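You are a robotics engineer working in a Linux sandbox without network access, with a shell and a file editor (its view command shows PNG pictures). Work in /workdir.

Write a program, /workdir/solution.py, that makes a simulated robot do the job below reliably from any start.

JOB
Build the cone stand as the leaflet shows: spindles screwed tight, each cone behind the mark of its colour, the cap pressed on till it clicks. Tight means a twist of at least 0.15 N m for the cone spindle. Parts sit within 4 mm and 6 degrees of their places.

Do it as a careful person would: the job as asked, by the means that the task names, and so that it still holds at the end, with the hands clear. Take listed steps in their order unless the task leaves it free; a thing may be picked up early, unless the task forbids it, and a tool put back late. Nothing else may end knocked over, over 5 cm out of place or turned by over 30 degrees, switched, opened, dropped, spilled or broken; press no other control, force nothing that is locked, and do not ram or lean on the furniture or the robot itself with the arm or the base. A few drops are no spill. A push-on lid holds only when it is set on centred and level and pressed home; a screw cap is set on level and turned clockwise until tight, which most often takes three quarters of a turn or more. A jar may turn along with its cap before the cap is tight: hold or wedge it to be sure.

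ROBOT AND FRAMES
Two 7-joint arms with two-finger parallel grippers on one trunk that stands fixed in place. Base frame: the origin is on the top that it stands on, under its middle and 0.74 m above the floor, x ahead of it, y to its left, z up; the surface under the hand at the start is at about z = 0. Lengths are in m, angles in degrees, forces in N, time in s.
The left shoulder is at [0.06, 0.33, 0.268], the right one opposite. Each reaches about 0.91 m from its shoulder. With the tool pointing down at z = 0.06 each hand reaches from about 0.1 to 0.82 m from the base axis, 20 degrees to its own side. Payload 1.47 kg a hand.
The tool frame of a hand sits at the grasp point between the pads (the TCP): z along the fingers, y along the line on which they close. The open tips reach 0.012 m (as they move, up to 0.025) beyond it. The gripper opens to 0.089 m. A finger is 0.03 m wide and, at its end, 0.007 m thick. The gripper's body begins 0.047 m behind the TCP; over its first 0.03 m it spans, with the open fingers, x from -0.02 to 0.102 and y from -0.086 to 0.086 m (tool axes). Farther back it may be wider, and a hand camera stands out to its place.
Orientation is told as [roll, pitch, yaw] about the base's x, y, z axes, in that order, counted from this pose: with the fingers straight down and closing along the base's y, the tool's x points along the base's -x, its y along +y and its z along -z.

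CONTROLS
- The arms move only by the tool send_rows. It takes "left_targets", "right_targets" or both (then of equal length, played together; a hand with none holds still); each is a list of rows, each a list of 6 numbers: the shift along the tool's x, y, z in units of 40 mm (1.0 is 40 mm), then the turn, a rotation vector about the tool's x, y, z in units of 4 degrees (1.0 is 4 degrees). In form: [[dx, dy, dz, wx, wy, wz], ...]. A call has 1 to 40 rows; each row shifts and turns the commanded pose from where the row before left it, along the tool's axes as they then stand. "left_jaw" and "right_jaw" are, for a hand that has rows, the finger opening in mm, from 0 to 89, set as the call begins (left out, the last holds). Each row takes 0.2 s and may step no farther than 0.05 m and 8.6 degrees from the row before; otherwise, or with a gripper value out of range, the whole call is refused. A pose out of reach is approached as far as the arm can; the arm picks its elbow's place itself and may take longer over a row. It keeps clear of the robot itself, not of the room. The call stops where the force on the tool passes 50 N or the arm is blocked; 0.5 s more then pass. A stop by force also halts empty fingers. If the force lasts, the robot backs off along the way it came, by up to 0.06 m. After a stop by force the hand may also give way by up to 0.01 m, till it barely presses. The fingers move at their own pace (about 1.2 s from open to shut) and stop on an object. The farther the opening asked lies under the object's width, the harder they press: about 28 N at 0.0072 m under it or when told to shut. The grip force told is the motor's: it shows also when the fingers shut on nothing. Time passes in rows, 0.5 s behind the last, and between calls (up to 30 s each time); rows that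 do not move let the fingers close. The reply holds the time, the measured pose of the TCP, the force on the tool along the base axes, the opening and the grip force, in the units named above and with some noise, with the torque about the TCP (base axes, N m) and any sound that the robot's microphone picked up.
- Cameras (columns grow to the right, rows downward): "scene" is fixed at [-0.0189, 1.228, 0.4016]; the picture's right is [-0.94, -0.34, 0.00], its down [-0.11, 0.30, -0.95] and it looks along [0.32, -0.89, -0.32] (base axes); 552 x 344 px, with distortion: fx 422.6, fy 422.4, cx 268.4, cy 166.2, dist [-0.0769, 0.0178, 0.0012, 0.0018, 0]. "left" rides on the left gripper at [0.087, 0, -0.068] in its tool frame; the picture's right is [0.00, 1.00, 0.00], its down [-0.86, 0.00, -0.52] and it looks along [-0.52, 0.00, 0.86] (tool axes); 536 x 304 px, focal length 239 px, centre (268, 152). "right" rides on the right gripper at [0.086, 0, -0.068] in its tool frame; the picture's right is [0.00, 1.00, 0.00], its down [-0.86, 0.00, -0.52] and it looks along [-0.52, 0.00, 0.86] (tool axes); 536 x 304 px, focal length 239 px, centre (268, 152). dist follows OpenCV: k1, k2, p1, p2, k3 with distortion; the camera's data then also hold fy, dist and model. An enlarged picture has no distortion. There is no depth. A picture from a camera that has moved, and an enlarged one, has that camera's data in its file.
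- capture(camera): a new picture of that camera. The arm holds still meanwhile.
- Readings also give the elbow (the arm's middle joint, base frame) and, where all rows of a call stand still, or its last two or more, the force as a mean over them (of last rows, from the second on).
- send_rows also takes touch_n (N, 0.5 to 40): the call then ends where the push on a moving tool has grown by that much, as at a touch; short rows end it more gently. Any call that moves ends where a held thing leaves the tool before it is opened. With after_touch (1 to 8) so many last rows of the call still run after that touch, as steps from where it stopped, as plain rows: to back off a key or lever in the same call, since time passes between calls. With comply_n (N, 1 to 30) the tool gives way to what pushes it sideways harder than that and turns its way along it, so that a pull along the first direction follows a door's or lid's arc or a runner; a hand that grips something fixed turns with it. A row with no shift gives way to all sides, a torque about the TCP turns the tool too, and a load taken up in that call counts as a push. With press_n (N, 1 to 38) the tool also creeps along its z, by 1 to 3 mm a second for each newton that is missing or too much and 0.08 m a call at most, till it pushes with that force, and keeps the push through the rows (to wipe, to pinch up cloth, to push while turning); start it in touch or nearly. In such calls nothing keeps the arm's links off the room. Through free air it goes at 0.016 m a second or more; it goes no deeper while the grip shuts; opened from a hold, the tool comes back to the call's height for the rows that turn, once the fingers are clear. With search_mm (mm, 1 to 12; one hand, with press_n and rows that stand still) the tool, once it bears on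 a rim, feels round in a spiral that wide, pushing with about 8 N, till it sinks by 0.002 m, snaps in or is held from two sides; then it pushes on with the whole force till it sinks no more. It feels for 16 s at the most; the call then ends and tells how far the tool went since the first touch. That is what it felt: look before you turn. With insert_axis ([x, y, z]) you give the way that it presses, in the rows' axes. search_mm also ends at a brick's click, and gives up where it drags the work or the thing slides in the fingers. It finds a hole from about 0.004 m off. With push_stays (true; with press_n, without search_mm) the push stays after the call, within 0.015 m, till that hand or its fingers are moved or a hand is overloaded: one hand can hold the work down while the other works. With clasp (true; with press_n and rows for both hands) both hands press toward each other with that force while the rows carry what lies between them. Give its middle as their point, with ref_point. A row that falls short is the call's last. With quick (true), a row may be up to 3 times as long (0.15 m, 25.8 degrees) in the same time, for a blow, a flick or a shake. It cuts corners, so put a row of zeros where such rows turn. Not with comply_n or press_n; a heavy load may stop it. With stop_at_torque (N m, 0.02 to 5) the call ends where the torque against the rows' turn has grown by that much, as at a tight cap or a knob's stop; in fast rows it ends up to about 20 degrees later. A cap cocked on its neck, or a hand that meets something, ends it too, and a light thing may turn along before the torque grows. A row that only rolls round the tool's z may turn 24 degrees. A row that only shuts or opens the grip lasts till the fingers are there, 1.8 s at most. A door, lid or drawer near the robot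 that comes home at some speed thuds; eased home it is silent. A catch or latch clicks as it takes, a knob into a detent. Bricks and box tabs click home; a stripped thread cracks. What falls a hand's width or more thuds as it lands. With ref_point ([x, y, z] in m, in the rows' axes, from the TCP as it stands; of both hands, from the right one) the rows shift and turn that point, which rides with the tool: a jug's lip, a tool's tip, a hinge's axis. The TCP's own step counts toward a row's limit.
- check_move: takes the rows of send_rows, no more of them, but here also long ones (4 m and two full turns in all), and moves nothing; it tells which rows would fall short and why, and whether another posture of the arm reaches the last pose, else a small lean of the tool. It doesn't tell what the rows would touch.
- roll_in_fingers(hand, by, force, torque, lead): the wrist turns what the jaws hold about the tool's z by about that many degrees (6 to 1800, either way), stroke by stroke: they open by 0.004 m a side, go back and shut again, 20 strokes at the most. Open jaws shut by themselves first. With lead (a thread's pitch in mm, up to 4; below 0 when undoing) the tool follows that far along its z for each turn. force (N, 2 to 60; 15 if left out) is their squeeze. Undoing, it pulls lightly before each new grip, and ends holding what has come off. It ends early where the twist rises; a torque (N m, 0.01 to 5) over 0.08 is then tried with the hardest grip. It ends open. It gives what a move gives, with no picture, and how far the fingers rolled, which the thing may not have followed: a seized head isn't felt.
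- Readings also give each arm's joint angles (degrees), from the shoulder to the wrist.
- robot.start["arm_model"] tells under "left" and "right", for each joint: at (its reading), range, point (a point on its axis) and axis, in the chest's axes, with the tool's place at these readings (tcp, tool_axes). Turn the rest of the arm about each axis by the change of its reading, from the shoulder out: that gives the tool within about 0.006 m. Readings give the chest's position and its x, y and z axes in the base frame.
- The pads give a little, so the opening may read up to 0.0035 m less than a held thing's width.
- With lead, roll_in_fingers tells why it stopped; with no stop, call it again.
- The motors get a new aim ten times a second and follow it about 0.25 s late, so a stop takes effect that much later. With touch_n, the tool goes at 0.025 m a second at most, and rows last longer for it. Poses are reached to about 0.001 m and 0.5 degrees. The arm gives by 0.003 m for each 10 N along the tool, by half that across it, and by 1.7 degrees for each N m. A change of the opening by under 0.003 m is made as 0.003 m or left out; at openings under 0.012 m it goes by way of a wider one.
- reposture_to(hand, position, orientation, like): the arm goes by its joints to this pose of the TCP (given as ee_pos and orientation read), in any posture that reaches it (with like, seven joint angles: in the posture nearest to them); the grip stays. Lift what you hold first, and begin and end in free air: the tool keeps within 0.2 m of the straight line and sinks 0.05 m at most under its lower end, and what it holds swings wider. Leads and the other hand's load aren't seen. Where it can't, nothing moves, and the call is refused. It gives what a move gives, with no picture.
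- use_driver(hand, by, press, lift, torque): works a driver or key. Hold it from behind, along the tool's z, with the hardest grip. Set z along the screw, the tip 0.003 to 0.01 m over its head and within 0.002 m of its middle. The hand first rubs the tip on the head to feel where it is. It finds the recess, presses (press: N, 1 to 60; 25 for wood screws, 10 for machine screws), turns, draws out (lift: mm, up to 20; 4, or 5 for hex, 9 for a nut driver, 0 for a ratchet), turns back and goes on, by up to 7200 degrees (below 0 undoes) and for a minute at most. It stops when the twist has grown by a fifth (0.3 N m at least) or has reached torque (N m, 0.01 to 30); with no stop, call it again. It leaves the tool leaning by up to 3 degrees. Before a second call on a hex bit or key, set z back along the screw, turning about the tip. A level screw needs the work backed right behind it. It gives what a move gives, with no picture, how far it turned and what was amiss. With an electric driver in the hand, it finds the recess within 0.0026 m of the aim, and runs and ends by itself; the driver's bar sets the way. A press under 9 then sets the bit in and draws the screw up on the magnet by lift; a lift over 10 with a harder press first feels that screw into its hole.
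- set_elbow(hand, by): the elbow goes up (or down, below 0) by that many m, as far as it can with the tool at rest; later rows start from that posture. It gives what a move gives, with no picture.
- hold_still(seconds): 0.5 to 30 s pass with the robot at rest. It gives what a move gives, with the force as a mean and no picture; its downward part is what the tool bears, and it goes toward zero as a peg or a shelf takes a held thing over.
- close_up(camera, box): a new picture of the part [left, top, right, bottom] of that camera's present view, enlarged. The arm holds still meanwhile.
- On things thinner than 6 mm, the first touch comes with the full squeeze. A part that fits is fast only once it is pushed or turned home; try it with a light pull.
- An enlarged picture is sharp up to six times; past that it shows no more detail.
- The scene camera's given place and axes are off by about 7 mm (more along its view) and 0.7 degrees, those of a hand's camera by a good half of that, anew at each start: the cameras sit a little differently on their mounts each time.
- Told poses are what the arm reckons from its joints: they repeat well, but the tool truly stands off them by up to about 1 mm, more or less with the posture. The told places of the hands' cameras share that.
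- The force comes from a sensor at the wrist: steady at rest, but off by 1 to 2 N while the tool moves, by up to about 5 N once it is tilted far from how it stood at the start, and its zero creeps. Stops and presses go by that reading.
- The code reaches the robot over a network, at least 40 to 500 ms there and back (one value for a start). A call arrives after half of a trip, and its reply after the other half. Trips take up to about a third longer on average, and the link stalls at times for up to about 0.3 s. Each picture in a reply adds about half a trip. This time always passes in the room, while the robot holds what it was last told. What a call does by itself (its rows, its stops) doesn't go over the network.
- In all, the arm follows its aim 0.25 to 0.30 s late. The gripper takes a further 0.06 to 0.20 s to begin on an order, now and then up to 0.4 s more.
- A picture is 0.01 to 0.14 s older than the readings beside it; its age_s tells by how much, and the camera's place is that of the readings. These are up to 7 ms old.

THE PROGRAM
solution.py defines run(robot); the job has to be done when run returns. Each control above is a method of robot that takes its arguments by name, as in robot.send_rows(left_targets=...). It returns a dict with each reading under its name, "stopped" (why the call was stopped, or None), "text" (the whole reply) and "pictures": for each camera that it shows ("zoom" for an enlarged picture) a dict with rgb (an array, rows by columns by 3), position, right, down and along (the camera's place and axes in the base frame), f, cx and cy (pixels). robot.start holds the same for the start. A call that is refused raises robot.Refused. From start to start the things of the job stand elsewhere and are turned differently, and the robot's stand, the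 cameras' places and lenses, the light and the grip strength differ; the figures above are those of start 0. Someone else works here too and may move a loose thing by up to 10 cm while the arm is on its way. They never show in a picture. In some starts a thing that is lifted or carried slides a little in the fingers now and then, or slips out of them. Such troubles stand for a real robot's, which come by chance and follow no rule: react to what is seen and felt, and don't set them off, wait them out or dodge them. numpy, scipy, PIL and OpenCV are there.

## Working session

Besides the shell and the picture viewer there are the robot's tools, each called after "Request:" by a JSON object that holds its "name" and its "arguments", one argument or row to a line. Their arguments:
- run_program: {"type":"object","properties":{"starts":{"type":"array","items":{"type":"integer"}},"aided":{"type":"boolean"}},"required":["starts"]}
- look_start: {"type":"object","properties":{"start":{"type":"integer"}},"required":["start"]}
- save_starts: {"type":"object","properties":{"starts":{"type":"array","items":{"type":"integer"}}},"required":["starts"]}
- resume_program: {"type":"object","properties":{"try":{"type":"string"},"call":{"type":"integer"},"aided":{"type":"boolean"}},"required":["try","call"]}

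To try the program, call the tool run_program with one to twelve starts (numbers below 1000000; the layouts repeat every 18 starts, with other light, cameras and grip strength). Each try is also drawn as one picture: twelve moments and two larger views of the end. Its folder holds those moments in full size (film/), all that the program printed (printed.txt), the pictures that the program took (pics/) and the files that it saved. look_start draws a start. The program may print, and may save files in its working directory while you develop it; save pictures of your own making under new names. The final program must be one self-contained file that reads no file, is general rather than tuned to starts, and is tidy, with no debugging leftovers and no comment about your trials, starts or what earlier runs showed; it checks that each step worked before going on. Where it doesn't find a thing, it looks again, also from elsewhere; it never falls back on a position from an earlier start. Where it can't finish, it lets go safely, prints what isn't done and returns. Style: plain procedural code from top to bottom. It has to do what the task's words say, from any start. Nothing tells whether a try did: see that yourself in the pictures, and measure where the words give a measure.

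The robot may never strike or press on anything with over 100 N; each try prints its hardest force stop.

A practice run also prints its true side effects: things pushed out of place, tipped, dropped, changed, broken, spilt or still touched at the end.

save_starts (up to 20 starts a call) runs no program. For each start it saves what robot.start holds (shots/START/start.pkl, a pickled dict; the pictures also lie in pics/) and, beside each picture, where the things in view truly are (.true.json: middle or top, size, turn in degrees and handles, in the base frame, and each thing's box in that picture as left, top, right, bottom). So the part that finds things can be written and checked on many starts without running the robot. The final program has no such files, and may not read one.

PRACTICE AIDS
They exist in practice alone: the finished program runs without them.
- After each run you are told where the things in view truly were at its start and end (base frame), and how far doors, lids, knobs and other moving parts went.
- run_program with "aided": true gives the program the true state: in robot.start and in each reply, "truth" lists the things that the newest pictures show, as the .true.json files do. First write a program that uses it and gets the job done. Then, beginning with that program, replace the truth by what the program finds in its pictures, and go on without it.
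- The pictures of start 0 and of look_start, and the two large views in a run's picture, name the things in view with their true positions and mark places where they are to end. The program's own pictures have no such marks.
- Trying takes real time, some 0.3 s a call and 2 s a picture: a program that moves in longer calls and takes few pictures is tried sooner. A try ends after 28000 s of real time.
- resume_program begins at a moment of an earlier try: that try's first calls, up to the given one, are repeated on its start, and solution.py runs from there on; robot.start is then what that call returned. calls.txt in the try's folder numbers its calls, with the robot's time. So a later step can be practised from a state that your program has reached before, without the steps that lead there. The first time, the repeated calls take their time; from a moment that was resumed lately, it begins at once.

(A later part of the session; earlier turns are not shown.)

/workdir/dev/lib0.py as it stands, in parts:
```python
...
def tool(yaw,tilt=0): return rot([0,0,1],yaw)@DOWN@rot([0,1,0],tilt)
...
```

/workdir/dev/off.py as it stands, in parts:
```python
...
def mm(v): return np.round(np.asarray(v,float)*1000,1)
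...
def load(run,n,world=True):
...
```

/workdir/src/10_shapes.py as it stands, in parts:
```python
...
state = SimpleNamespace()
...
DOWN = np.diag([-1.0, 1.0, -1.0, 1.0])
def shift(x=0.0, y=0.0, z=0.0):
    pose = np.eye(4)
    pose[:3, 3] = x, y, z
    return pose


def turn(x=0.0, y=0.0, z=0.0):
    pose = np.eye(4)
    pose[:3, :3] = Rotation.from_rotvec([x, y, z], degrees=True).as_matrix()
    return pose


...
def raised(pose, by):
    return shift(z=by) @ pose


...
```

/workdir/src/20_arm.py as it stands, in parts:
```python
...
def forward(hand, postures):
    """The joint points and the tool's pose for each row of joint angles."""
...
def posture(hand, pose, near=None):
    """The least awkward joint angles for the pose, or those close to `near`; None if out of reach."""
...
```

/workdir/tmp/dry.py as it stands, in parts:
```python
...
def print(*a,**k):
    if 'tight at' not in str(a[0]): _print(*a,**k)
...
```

View /workdir/tmp/a.png

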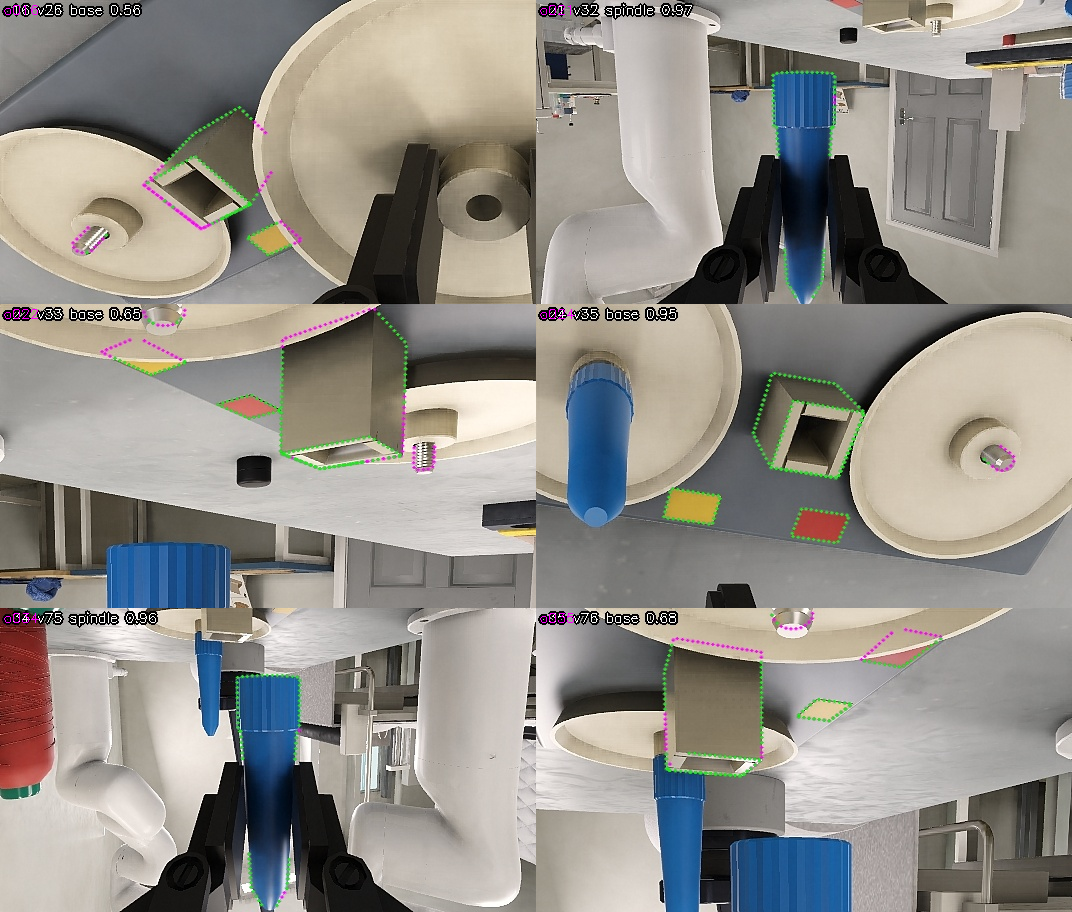

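View /workdir/runs/017_start8/film.png

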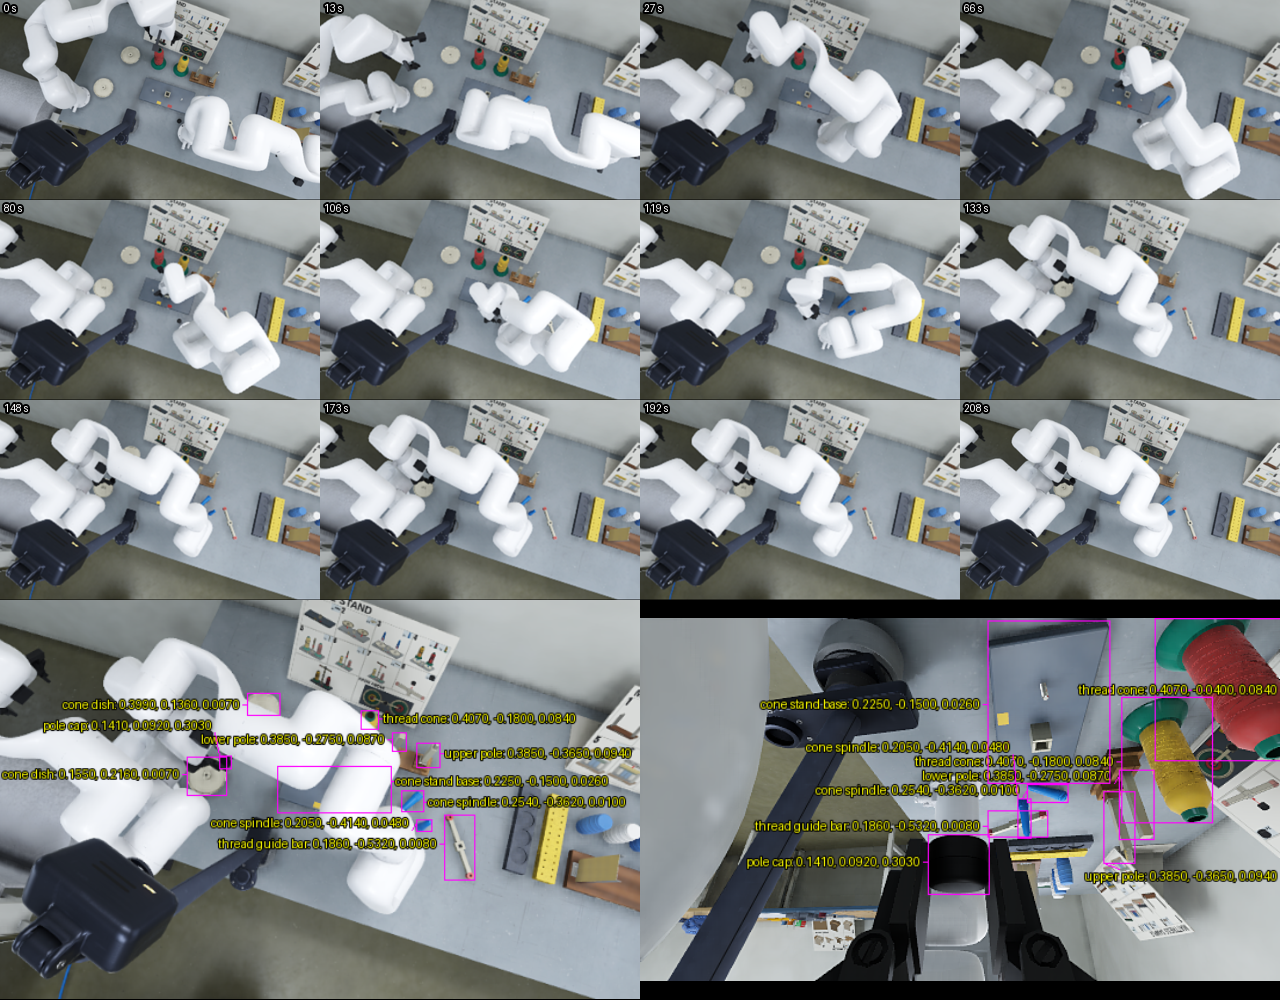

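```bash
cd /workdir && grep -E "repost" runs/017_start8/log.txt | head -12 | cut -c1-220; echo; grep -nE "^#(10[0-9]|11[0-9]|12[0-2]|30[0-9]|34[0-9]|35[0-9]|36[0-2]) " runs/017_start10/log.txt | grep -v "^.*capture" | cut -c1-210 | awk 'NR<=14 || NR>=28'; tail -30 runs/017_start10/log.txt | cut -c1-200
```

```text
#3 t6 repost l {like: [50, -51, 0, 133, 0, 83, 0]} p[235.2 124.6 400.1] F[0.1, 0.3, 0.3] M[-0.02, 0.04, 0.01] g88.7 q[ 48 -51   1 133   1  83  -1]  
#6 t10 repost r {like: [-89, -51, 0, 133, 0, 83, 0]} p[  66.6 -599.8  400.1] F[-0.3, 0.7, 0.0] M[-0.11, -0.05, 0.0] g88.7 q[-86 -51  -1 133  -2  83   2]  
#10 t16 repost r {like: [30, -29, 0, 120, 0, 74, 0]} p[ 393.8 -134.3  400.2] F[0.5, -0.7, -0.1] M[0.11, 0.06, 0.03] g88.7 q[ 29 -29   1 120   0  74   0]  
#13 t21 repost l {like: [-70, -64, 0, 137, 0, 92, 0]} p[128.5 517.9 399.9] F[0.2, 0.1, -0.2] M[-0.03, 0.04, -0.01] g88.7 q[-70 -64   0 137   0  92   0]  
#16 t25 repost r {like: [66, -17, 0, 111, 0, 71, 0]} p[244.9  79.9 400.3] F[0.4, -0.6, -0.1] M[0.09, 0.06, 0.03] g88.7 q[ 67 -17  -1 110   0  71   0]  
#19 t30 repost r {like: [-27, -54, 0, 134, 0, 85, 0]} p[ 286.1 -444.6  399.9] F[0.3, 0.1, -0.3] M[-0.03, 0.03, -0.01] g88.7 q[-26 -54  -1 134   0  85   0]  
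#22 t38 repost r {like: [30, -29, 0, 120, 0, 74, 0]} p[ 394.  -135.   399.5] F[0.1, -0.2, -0.3] M[0.03, 0.01, 0.02] g88.7 q[ 29 -29   1 120   0  73   0]  
#25 t42 repost r {like: [0, -19, 0, 113, 0, 72, 0]} p[ 496.3 -326.7  400. ] F[0.2, -0.1, -0.5] M[0.01, 0.01, 0.0] g88.7 q[  0 -19   0 113   0  72   0]  
#28 t66 repost r {like: [47, -48, 0, 147, 0, 81, 0]} p[ 227.  -151.4  276.2] F[0.0, 0.2, 0.1] M[-0.04, 0.0, 0.0] g88.7 q[ 46 -48   1 147   1  80  -1]  
#31 t70 repost r {like: [57, -46, 0, 153, 0, 72, -70]} p[ 198.2 -117.2  232.5] F[-0.1, 0.2, 0.1] M[-0.03, -0.02, 0.0] g88.7 q[ 57 -45   0 153   0  72 -70]  
#34 t74 repost r {like: [38, -45, 0, 153, 0, 72, 70]} p[ 258.7 -172.5  232.3] F[-0.2, 0.2, 0.0] M[-0.04, -0.03, 0.0] g88.7 q[ 37 -45   1 153   0  72  70]  
#37 t77 repost r {like: [55, -50, 0, 169, 0, 61, 57]} p[ 190.5 -148.1  153.9] F[0.0, 0.2, 0.3] M[-0.04, 0.0, 0.0] g88.7 q[ 53 -50   1 168   1  61  56]  

96:#101 t178 send_r r {targets: 4} p[ 323.1 -219.9  279.7] F[-0.1, 0.2, 0.2] M[-0.04, 0.0, 0.01] g40.0   
97:#102 t182 repost r {like: [-133, 45, 130, 138, -6, 65, -72]} p[ 411.4 -321.1  279.6] F[0.1, -0.3, 0.2] M[0.01, 0.03, 0.02] g40.0 q[-130   48  128  138  -10   66  -69]  
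98:#103 t184 send_r r {targets: 5} p[ 411.6 -320.4  104.5] F[0.1, 0.1, 0.4] M[-0.04, 0.03, 0.01] g40.0   
100:#107 t187 send_r r {targets: 9, touch_n: 5} p[ 417.1 -302.3   68.3] F[-0.1, 0.3, 0.8] M[-0.1, 0.0, -0.01] g40.0   
102:#109 t191 send_r r {targets: 15, touch_n: 5} p[ 421.7 -281.4   28.4] F[0.2, -0.2, 0.3] M[0.0, 0.03, 0.02] g40.0   
104:#111 t193 send_r r {targets: 1, jaw: 0.0} p[ 421.9 -281.6   29.7] F[-1.1, -0.3, 3.6] M[0.02, 0.0, -0.01] g20.4   
105:#112 t195 send_r r {targets: 9, touch_n: 15} p[ 422.6 -281.6   68.3] F[-0.1, -0.2, 0.0] M[0.01, 0.0, 0.0] g20.4   
106:#114 t199 send_r r {targets: 9} p[ 423.7 -281.8  391.6] F[0.0, -0.1, 0.1] M[-0.04, 0.02, 0.01] g20.4   
107:#115 reposture_to {'like': [81, 10, -4, 91, -24, 140, -27]} REFUSED the robot refused: it found no way there; nothing moved
108:#116 t200 send_r r {targets: 1} p[ 422.7 -281.   416.6] F[0.0, -0.2, -0.1] M[0.0, 0.02, 0.01] g20.4   
109:#117 reposture_to {'like': [77, 10, 1, 87, -26, 144, -29]} REFUSED the robot refused: it found no way there; nothing moved
110:#118 t201 send_r r {targets: 1} p[ 423.7 -281.7  441.8] F[-0.1, -0.4, 0.0] M[0.01, 0.0, 0.0] g20.4   
111:#119 t206 repost r {like: [79, 11, -1, 82, -28, 148, -32]} p[203.6 -79.6 443.4] F[0.7, 0.6, 1.2] M[0.16, 0.08, -0.1] g20.4 q[ 75  11   4  82 -28 148 -30]  
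112:#120 t208 send_r r {targets: 8} p[203.8 -79.7 141.1] F[0.5, 0.8, 1.2] M[0.15, 0.07, -0.07] g20.4   
352:#349 reposture_to {'like': [-3, 10, 1, 104, 27, 126, 27]} REFUSED the robot refused: it found no way there; nothing moved
353:#350 reposture_to {'like': [0, 9, -2, 101, 28, 130, 29]} REFUSED the robot refused: it found no way there; nothing moved
354:#351 reposture_to {'like': [4, 9, -6, 98, 29, 134, 30]} REFUSED the robot refused: it found no way there; nothing moved
355:#352 reposture_to {'like': [-2, 8, 0, 94, 31, 137, 33]} REFUSED the robot refused: it found no way there; nothing moved
356:#353 reposture_to {'like': [-6, 8, 4, 90, 32, 140, 36]} REFUSED the robot refused: it found no way there; nothing moved
357:#354 reposture_to {'like': [-7, 9, 4, 86, 35, 143, 39]} REFUSED the robot refused: it found no way there; nothing moved
358:#355 reposture_to {'like': [-4, 10, 1, 81, 37, 147, 42]} REFUSED the robot refused: it found no way there; nothing moved
359:#356 reposture_to {'like': [-7, 11, 3, 76, 41, 150, 46]} REFUSED the robot refused: it found no way there; nothing moved
360:#357 reposture_to {'like': [-5, 13, 0, 70, 45, 154, 51]} REFUSED the robot refused: it found no way there; nothing moved
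361:#358 reposture_to {'like': [-4, 15, -2, 64, 52, 158, 57]} REFUSED the robot refused: it found no way there; nothing moved
362:#359 t486 repost r {like: [-1, 21, 1, 114, 23, 106, 18]} p[ 342.6 -227.6  165.1] F[-0.4, -1.0, 0.4] M[0.0, -0.11, -0.14] g20.4 q[ -1  21   1 115  23 106  18]  
363:#360 t487 send_r r {targets: 1} p[ 342.8 -227.4  140.9] F[0.3, -0.7, 0.7] M[-0.04, -0.09, -0.06] g20.4   
#627 reposture_to {'like': [-4, 9, 2, 86, 35, 144, 39]} REFUSED the robot refused: it found no way there; nothing moved
#628 reposture_to {'like': [-2, 9, -2, 82, 38, 147, 42]} REFUSED the robot refused: it found no way there; nothing moved
#629 reposture_to {'like': [-5, 11, 1, 76, 41, 151, 46]} REFUSED the robot refused: it found no way there; nothing moved
#630 reposture_to {'like': [-3, 12, -2, 71, 46, 154, 51]} REFUSED the robot refused: it found no way there; nothing moved
#631 reposture_to {'like': [-9, 14, 5, 65, 51, 157, 58]} REFUSED the robot refused: it found no way there; nothing moved
#632 reposture_to {'like': [0, 21, 0, 115, 24, 107, 18]} REFUSED the robot refused: it found no way there; nothing moved
#633 reposture_to {'like': [1, 23, -1, 115, 24, 104, 16]} REFUSED the robot refused: it found no way there; nothing moved
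PRINT Trouble: no clear way for the right hand.
DETOUR to [ 436.9 -300.1   13.3] lean 94 cost 5.5 [ -83.   23.   68.  137.    6.   46. -119.]
#634 t727 repost r {like: [-83, 23, 68, 137, 6, 46, -119]} p[ 445.7 -354.8   69.4] F[-0.3, 0.0, 0.3] M[-0.05, -0.03, -0.01] g20.4 q[ -83   23   68  137    6   46 -119]  
#635 t728 send_r r {targets: 1} p[ 445.9 -354.8   69.5] F[-0.2, 0.1, 0.4] M[-0.08, -0.03, -0.01] g20.4   
   match o54 v95 spindle sup 1.00 n 67 share 0.62 d [ 0.1 -0.  -0. ] [-0.   0.3  0. ] at [ 437.2 -299.9   53.3]
#637 t731 send_r r {targets: 9, touch_n: 4} p[ 445.6 -355.1   37.8] F[0.1, 0.3, 0.3] M[-0.09, 0.01, 0.01] g20.4   
#638 t734 send_r r {targets: 12, touch_n: 2} p[ 445.6 -355.1   29.7] F[0.2, 0.2, 0.8] M[-0.09, 0.03, 0.02] g20.4  STOP stopped in row 11 (right hand): the force on the tool changed by as much as was a
   seated spindle [ 436.9 -300.2   13.3] lean 93.8
#639 t735 send_r r {targets: 1, jaw: 38.0} p[ 445.6 -355.1   29.7] F[0.2, 0.3, 0.5] M[-0.08, 0.04, 0.03] g38.4   
#640 t737 send_r r {targets: 6} p[ 452.1 -395.1  105.1] F[0.1, 0.5, 0.5] M[-0.11, 0.02, 0.02] g38.4   
   match o55 v96 spindle sup 1.00 n 112 share 1.00 d [-4.  -0.5 -0. ] [0.  0.  1.3] at [ 431.9 -300.8   13.3]
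#642 t739 send_r r {targets: 8} p[ 453.3 -394.4  400.5] F[-0.1, 0.6, 0.6] M[-0.14, -0.01, 0.0] g38.4   
#643 t743 repost r {like: [-70, -64, 0, 137, 0, 92, 0]} p[ 128.  -518.3  400.2] F[0.2, 0.9, 0.5] M[-0.13, 0.06, -0.01] g38.4 q[-70 -64   0 137   0  92   0]  
#644 t744 send_r r {targets: 1} p[ 128.3 -518.4  400.4] F[0.2, 0.8, 0.7] M[-0.1, 0.05, -0.01] g38.4   
#645 t744 send_r r {targets: 1} p[ 128.3 -518.3  400.3] F[0.2, 0.9, 0.7] M[-0.12, 0.06, -0.01] g38.4   
PRINT Not done: the spindle on the second stud.
PRINT Not done: the yellow cone on the first stud.
PRINT Not done: the red cone on the second stud.
PRINT Not done: the lower pole.
PRINT Not done: the upper pole.
PRINT Not done: the bar.
PRINT Not done: the cap.
END real 1754 calls 645 views 97
```

```bash
cd /workdir && cat dev/off.py && cat tmp/dry.py && cat dev/ed.py
```

```text
import sys,time,pickle,json,glob,os,numpy as np
exec(''.join(open(f).read() for f in sorted(glob.glob('/workdir/src/*.py'))+['/workdir/dev/truthworld.py']))
np.set_printoptions(precision=3,suppress=True,linewidth=200)
def mm(v): return np.round(np.asarray(v,float)*1000,1)
_st=pickle.load(open('/workdir/shots/0/start.pkl','rb'))
state.reading=_st;state.arms={h:straight_arm(_st['arm_model'][h],_st['chest position']) for h in HANDS};state.loads=dict.fromkeys(HANDS);state.mounts={};state.things=[];state.greys={}
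def rundir(run):
    return f'/workdir/runs/{run[0]:03d}_start{run[1]}' if isinstance(run,tuple) else glob.glob(f"/workdir/runs/{run:03d}_*")[0]
def load(run,n,world=True):
    d=pickle.load(open(f'{rundir(run)}/v{n:03d}.pkl','rb'))
    rgb=d['rgb'].astype(np.float32)
    v=SimpleNamespace(hand=d['hand'],tool=d['tool'],f=d['f'],rgb=rgb,size=np.array(rgb.shape[1::-1]),centre=d['centre'],smooth=cv2.GaussianBlur(rgb,(0,0),.8),robot=d['robot'],d=d,n=n)
    if world:
        state.mounts[v.hand]=d['mount'];state.things=[]
        for k,p,lost,placed in d['things']:
            t=new_thing(k,p);t.lost=lost;state.things.append(t)
    return v
def load7(n):
    c=pickle.load(open('/workdir/runs/007_start1/log.pkl','rb'))[n];h=c['cam'];state.reading=c['reading'];state.things=[]
    m=shift(.0866,0,-.0683)@turn(y=-31.15)@turn(z=90)
    state.mounts[h]=m@shift(-.0022,-.00125,-.0067)@turn(-.18,0,-.1)
    return new_view(h,c)
def draw(v,things,s=2,only=True):
    im=cv2.resize(v.rgb.astype(np.uint8)[:,:,::-1],None,fx=s,fy=s,interpolation=cv2.INTER_CUBIC)
    for t in things:
        o=outline(t,v)
        for p in (project(v,apply(t.pose,o.points))+.5)*s-.5: cv2.circle(im,(int(p[0]*8),int(p[1]*8)),8,(255,0,255),-1,cv2.LINE_AA,3)
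    return im
def sheet(ims,n=2,out='/workdir/tmp/a.png'):
    ims=list(ims)
    while len(ims)%n: ims.append(0*ims[0])
    cv2.imwrite(out,np.vstack([np.hstack(ims[k:k+n]) for k in range(0,len(ims),n)]))
def ovl(v,t,sg,text):
    im=np.ascontiguousarray(v.rgb.astype(np.uint8)[:,:,::-1]);o=outline(t,v)
    for p in project(v,apply(t.pose,o.points)): cv2.circle(im,(int(p[0]*8),int(p[1]*8)),8,(255,0,255),-1,cv2.LINE_AA,3)
    for p in project(v,apply(t.pose,sg.points[np.abs(sg.misses)<max(1,.0007/sg.pixel)])): cv2.circle(im,(int(p[0]*8),int(p[1]*8)),8,(0,255,0),-1,cv2.LINE_AA,3)
    cv2.putText(im,text,(3,14),0,.45,(0,0,0),3);cv2.putText(im,text,(3,14),0,.45,(255,255,255),1);return im
def logged(run,kinds):
    import re
    for l in open(rundir(run)+'/log.txt'):
        m=re.match(r'\s+match o(\d+) v(\d+) (.*) sup (\S+) .* at \[(.*)\]',l)
        if m and m[3] in kinds: yield int(m[2]),m[3],float(m[4]),np.array(m[5].split(),float)/1000
# kinematic dry run without vision:  dry.py "[layouts]" [seed]
__name__='x'
exec(open('/workdir/tmp/t3.py').read().split('def pick(t,p)')[0])
class Fake:
    class Refused(Exception): pass
    def put(s,h,pose,q):
        r=dict(state.reading);r[h+'_ee_pos']=pose[:3,3].tolist();r[h+'_orientation']=Rotation.from_matrix((pose@DOWN)[:3,:3]).as_euler('xyz',degrees=True).tolist();r[h+'_joint angles']=list(q);r['stopped']=None;r['text']='heard: snap';return r
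    def send_rows(s,**k):
        h='left' if 'left_targets' in k else 'right';pose=state.aims[h];q=joints(h)
        for row in k[h+'_targets']:
            pose=pose@shift(*np.array(row[:3])*.04)@turn(*np.array(row[3:])*4)
        q2=posture(h,pose,q)
        if q2 is None: print('      unreachable',mm(pose[:3,3]));pose=tcp(h);q2=q
        r=s.put(h,pose,q2)
        if h+'_jaw' in k: r[h+'_finger_gap']=k[h+'_jaw']/1000 or s.width
        return r
    def reposture_to(s,hand,position,orientation,like):
        pose=shift(*position);pose[:3,:3]=Rotation.from_euler('xyz',orientation,degrees=True).as_matrix()
        way=np.linspace(joints(hand),like,40);c=path_clearance(hand,way,forward(hand,way)[1])
        if c<.028: print('      narrow',mm(c),mm(position))
        return s.put(hand,pose@DOWN,like)
    def check_move(s,**k): return dict(text='every row is in reach')
    def hold_still(s,**k): return state.reading
take=lambda *a,**k:None
notice_changes=lambda v:False
look_at=lambda *a:None
measure_load=lambda h:True
measure_carrier=lambda *a:None
def settle_in(thing,side):
    thing.pose,thing.carrier,thing.side,thing.lost=place_of(thing.kind,side),carrier_of(thing.kind),side,False;return True
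def pull_tight(*a): return .25
_roll=roll
def roll(*a,**k): _roll(*a,**k);return True
_sweep=sweep
def sweep(*a):
    r=_sweep(*a)
    if abs(r)<80: print('      sweep',r)
    return r
def inspect():
    for pose in itertools.islice(overlooks(state.main, middle(state.base)), 3): travel(state.main,pose)
_pick=pick
def pick(t,p):
    state.robot.width=GRIPS[t.kind].width
    if p.cost>3.5 or lean(t.pose)>30: print('   pick',t.kind,'tilt',p.tilt,'cost',round(p.cost,1),p.angles.round())
    _pick(t,p)
_set_down=set_down
def set_down(h,p): print('   detour',state.loads[h].thing.kind,round(lean(p.goal)),mm(p.goal[:2,3]),round(p.cost,1));_set_down(h,p)
_print=print
def print(*a,**k):
    if 'tight at' not in str(a[0]): _print(*a,**k)
def setup(s):
    st=pickle.load(open(f'/workdir/shots/{s}/start.pkl','rb'));f=Fake();f.start=st;begin(f);world(s)
    for h in HANDS: rise(h)
    idle=other(state.main);travel(idle, home(idle, bearing(idle, tcp(idle)[:3, 3]), 0.2));park(idle)
def shuffle(rng):
    for t in state.things:
        if t.kind in GRIPS and not t.kind.endswith('pole') and rng.random()<.3:
            for _ in range(50):
                a=rng.uniform(0,6.3);old=t.pose;t.pose=shift(*rng.uniform(.04,.1)*np.array([np.cos(a),np.sin(a)]))@old
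                pts=apply(t.pose,corners(t))
                if clearance(np.c_[pts,np.zeros(len(pts))],surroundings(t)[1])>.02: break
                t.pose=old
for s in eval(sys.argv[1]):
    t0=time.time();setup(s);print('layout',s,'idle at',mm(tcp(other(state.main))[:3,3]))
    if len(sys.argv)>2: shuffle(np.random.default_rng(int(sys.argv[2])+s*100))
    survey=lambda:None
    begin0,begin=begin,lambda r:None
    run(None);begin=begin0
    print('   end',mm(tcp(state.main)[:3,3]),'time',round(time.time()-t0),flush=True)
def sub(path, old, new):
    s=open(path).read()
    assert s.count(old)==1, (path, old, s.count(old))
    open(path,'w').write(s.replace(old,new))
def cut(path, start, end, new):
    s=open(path).read()
    i=s.index(start); j=s.index(end,i) if end else len(s)
    open(path,'w').write(s[:i]+new+s[j:])
```

```bash
cd /workdir && cat > tmp/p1.py <<'EOF'
exec(open('/workdir/dev/off.py').read())
for r in (0.2,0.25,0.3):
    for z in (0.4,0.5,0.6,0.65,0.7):
        for tilt in (15,40):
            pose=shift(*state.arms['left'].shoulder[:2], z) @ shift(x=r) @ turn(z=180) @ DOWN @ turn(y=tilt)
            q=posture('left',pose)
            if q is None: print(r,z,tilt,None);continue
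            P=forward('left',q)[0][0]
            print(r,z,tilt,q.round(),'elbow',mm(P[3]-state.arms['left'].shoulder*[1,1,0]),'wrist',mm(P[5]-state.arms['left'].shoulder*[1,1,0]))
# reposture refusals
def dev(h,a,b):
    way=np.linspace(a,b,41);P=forward(h,way)[1][:,:3,3]
    d=P[-1]-P[0];t=np.clip((P-P[0])@d/(d@d),0,1)
    return 'sink',mm(min(P[0,2],P[-1,2])-P[:,2].min()),'dev',mm(norm(P-P[0]-t[:,None]*d,axis=1).max())
h='right'
v=load((17,10),31);g=v.tool
for z,like in ((.3916,[81,10,-4,91,-24,140,-27]),(.4166,[77,10,1,87,-26,144,-29]),(.4418,[79,11,-1,82,-28,148,-32])):
    a=posture(h,raised(g,z-g[2,3]),np.array([-130,48,128,138,-10,66,-69]));print(a.round(),dev(h,a,np.array(like)))
v=load((17,10),74);a=posture(h,v.tool,np.array([-91,24,72,131,4,55,-120]));print(a.round(),mm(v.tool[:3,3]))
for like in ([-2,18,2,114,24,110,20],[-4,15,-2,64,52,158,57],[-1,21,1,114,23,106,18],[2,23,-2,115,24,104,16]): print(dev(h,a,np.array(like)))
# others in the hull
for s in range(18):
    T={}
    for f in glob.glob(f'/workdir/shots/{s}/pics/*.true.json'):
        d=json.load(open(f));d=d if isinstance(d,list) else d.get('things',d)
        for t in d: T[(t['name'],tuple(t['centre']))]=t
    kit=[k[1][:2] for k in T if k[0] in('cone dish','thread cone','lower pole','upper pole','thread guide bar','cone spindle','pole cap')]
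    H=ConvexHull(kit)
    print(s,len(kit),[(k[0],round((H.equations[:,:2]@k[1][:2]+H.equations[:,2]).max(),2)) for k in T if k[0] not in('cone dish','thread cone','lower pole','upper pole','thread guide bar','cone spindle','pole cap','cone stand base')])
EOF
python3 tmp/p1.py
```

```text
0.2 0.4 15 [ -0. -64.   0. 137.   0.  92.  -0.] elbow [-241.2   -0.1  442.5] wrist [ 62.6  -0.1 618.7]
0.2 0.4 40 [ -0. -90.   0. 154.   0.  76.  -0.] elbow [-292.6   -0.1  322.6] wrist [-16.9  -0.1 540.2]
0.2 0.5 15 [ -0. -53.   0. 114.   0. 103.  -0.] elbow [-201.4   -0.1  487.2] wrist [ 62.6  -0.1 718.7]
0.2 0.5 40 [ -0. -75.   0. 133.   0.  81.  -0.] elbow [-269.    -0.1  395.6] wrist [-16.9  -0.1 640.2]
0.2 0.6 15 [ -0. -38.   0.  86.   0. 117.  -0.] elbow [-139.1   -0.1  531.2] wrist [ 62.6  -0.1 818.7]
0.2 0.6 40 [ -0. -60.   0. 110.   0.  90.  -0.] elbow [-228.    -0.1  459.5] wrist [-16.9  -0.1 740.2]
0.2 0.65 15 [ -0. -28.   0.  66.   0. 127.  -0.] elbow [-89.2  -0.1 552. ] wrist [ 62.6  -0.1 868.7]
0.2 0.65 40 [ -0. -52.   0.  96.   0.  96.  -0.] elbow [-198.7   -0.1  489.7] wrist [-16.9  -0.1 790.2]
0.2 0.7 15 None
0.2 0.7 40 [ -0. -43.   0.  79.   0. 103.  -0.] elbow [-159.6   -0.1  519.3] wrist [-16.9  -0.1 840.2]
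0.25 0.4 15 [ -0. -55.   0. 134.   0.  86.  -0.] elbow [-209.7   -0.1  479.3] wrist [112.6  -0.1 618.7]
0.25 0.4 40 [ -0. -79.   0. 154.   0.  65.  -0.] elbow [-277.4   -0.1  376. ] wrist [ 33.1  -0.1 540.2]
0.25 0.5 15 [ -0. -45.   0. 112.   0.  98.  -0.] elbow [-171.    -0.1  511.7] wrist [112.6  -0.1 718.7]
0.25 0.5 40 [ -0. -67.   0. 133.   0.  74.  -0.] elbow [-249.1   -0.1  431.1] wrist [ 33.1  -0.1 640.2]
0.25 0.6 15 [ -0. -31.   0.  83.   0. 113.  -0.] elbow [-107.9   -0.1  545.4] wrist [112.6  -0.1 818.7]
0.25 0.6 40 [ -0. -54.   0. 110.   0.  84.  -0.] elbow [-206.    -0.1  482.9] wrist [ 33.1  -0.1 740.2]
0.25 0.65 15 [ -0. -21.   0.  62.   0. 124.  -0.] elbow [-55.6  -0.1 560.5] wrist [112.6  -0.1 868.7]
0.25 0.65 40 [ -0. -46.   0.  96.   0.  91.  -0.] elbow [-176.1   -0.1  508. ] wrist [ 33.1  -0.1 790.2]
0.25 0.7 15 None
0.25 0.7 40 [ -0. -37.   0.  79.   0.  98.  -0.] elbow [-136.4   -0.1  532.6] wrist [ 33.1  -0.1 840.2]
0.3 0.4 15 [ -0. -45.   0. 130.   0.  80.  -0.] elbow [-171.7   -0.1  511.2] wrist [162.6  -0.1 618.7]
0.3 0.4 40 [ -0. -67.   0. 152.   0.  56.  -0.] elbow [-250.2   -0.1  429.3] wrist [ 83.1  -0.1 540.2]
0.3 0.5 15 [ -0. -37.   0. 108.   0.  94.  -0.] elbow [-135.5   -0.1  533.1] wrist [162.6  -0.1 718.7]
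0.3 0.5 40 [ -0. -58.   0. 131.   0.  67.  -0.] elbow [-222.1   -0.1  466.3] wrist [ 83.1  -0.1 640.2]
0.3 0.6 15 [ -0. -24.   0.  79.   0. 110.  -0.] elbow [-71.5  -0.1 557. ] wrist [162.6  -0.1 818.7]
0.3 0.6 40 [ -0. -47.   0. 108.   0.  79.  -0.] elbow [-178.7   -0.1  506.1] wrist [ 83.1  -0.1 740.2]
0.3 0.65 15 [ -0. -13.   0.  56.   0. 122.  -0.] elbow [-14.3  -0.1 565.4] wrist [162.6  -0.1 868.7]
0.3 0.65 40 [ -0. -40.   0.  94.   0.  86.  -0.] elbow [-148.4   -0.1  526.1] wrist [ 83.1  -0.1 790.2]
0.3 0.7 15 None
0.3 0.7 40 [ -0. -31.   0.  77.   0.  94.  -0.] elbow [-107.9   -0.1  545.5] wrist [ 83.1  -0.1 840.2]
[-126.   42.  137.  121.   -3.   78.  -62.] ('sink', np.float64(175.8), 'dev', np.float64(179.8))
[-126.   40.  138.  117.   -1.   81.  -62.] ('sink', np.float64(168.6), 'dev', np.float64(175.1))
[-124.   40.  138.  112.   -1.   84.  -60.] ('sink', np.float64(171.1), 'dev', np.float64(179.9))
[-77.  10.  66.  61.  22. 124. -99.] [ 443.8 -355.2  544.8]
('sink', np.float64(0.0), 'dev', np.float64(59.0))
('sink', np.float64(13.5), 'dev', np.float64(17.1))
('sink', np.float64(0.0), 'dev', np.float64(64.6))
('sink', np.float64(0.0), 'dev', np.float64(70.2))
0 10 [('leaflet', np.float64(0.23)), ('base foam', np.float64(0.17)), ('latex layer', np.float64(0.24))]
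1 9 [('base foam', np.float64(0.18)), ('latex layer', np.float64(0.23)), ('pocket spring', np.float64(0.23)), ('leaflet', np.float64(0.2))]
2 9 [('base foam', np.float64(0.12)), ('latex layer', np.float64(0.18)), ('pocket spring', np.float64(0.28))]
3 10 [('leaflet', np.float64(0.22)), ('base foam', np.float64(0.15)), ('latex layer', np.float64(0.21)), ('pocket spring', np.float64(0.32))]
4 10 [('base foam', np.float64(0.08)), ('latex layer', np.float64(0.13)), ('leaflet', np.float64(0.19)), ('pocket spring', np.float64(0.16))]
5 9 [('leaflet', np.float64(0.21)), ('base foam', np.float64(0.16))]
6 10 [('leaflet', np.float64(0.2)), ('base foam', np.float64(0.19)), ('latex layer', np.float64(0.26)), ('pocket spring', np.float64(0.37))]
7 10 [('base foam', np.float64(0.14)), ('latex layer', np.float64(0.2)), ('pocket spring', np.float64(0.27))]
8 10 [('leaflet', np.float64(0.2)), ('base foam', np.float64(0.19)), ('latex layer', np.float64(0.26)), ('pocket spring', np.float64(0.37)), ('pocket spring', np.float64(0.43))]
9 10 [('leaflet', np.float64(0.2)), ('base foam', np.float64(0.23)), ('latex layer', np.float64(0.3))]
10 10 [('leaflet', np.float64(0.18)), ('base foam', np.float64(0.18))]
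11 10 [('leaflet', np.float64(0.16)), ('base foam', np.float64(0.27))]
12 10 [('leaflet', np.float64(0.2)), ('base foam', np.float64(0.23)), ('latex layer', np.float64(0.31)), ('pocket spring', np.float64(0.36))]
13 10 [('leaflet', np.float64(0.2)), ('base foam', np.float64(0.22)), ('latex layer', np.float64(0.3))]
14 10 [('base foam', np.float64(0.24)), ('leaflet', np.float64(0.21)), ('latex layer', np.float64(0.31))]
15 10 [('leaflet', np.float64(0.19)), ('base foam', np.float64(0.22)), ('latex layer', np.float64(0.29))]
16 10 [('base foam', np.float64(0.26)), ('leaflet', np.float64(0.19)), ('latex layer', np.float64(0.34)), ('pocket spring', np.float64(0.41))]
17 10 [('base foam', np.float64(0.32)), ('leaflet', np.float64(0.21)), ('latex layer', np.float64(0.41))]
```

```bash
cd /workdir && python3 - <<'EOF'
import cv2,numpy as np
ims=[cv2.resize(cv2.imread(f'shots/{s}/pics/000_scene.png'),(330,206)) for s in range(18)]
for k,im in enumerate(ims): cv2.putText(im,str(k),(3,18),0,.7,(0,0,255),2)
ims+=[0*ims[0]]*2
cv2.imwrite('tmp/a.png',np.vstack([np.hstack(ims[k:k+4]) for k in range(0,20,4)]))
EOF
```

```text
(no output)
```

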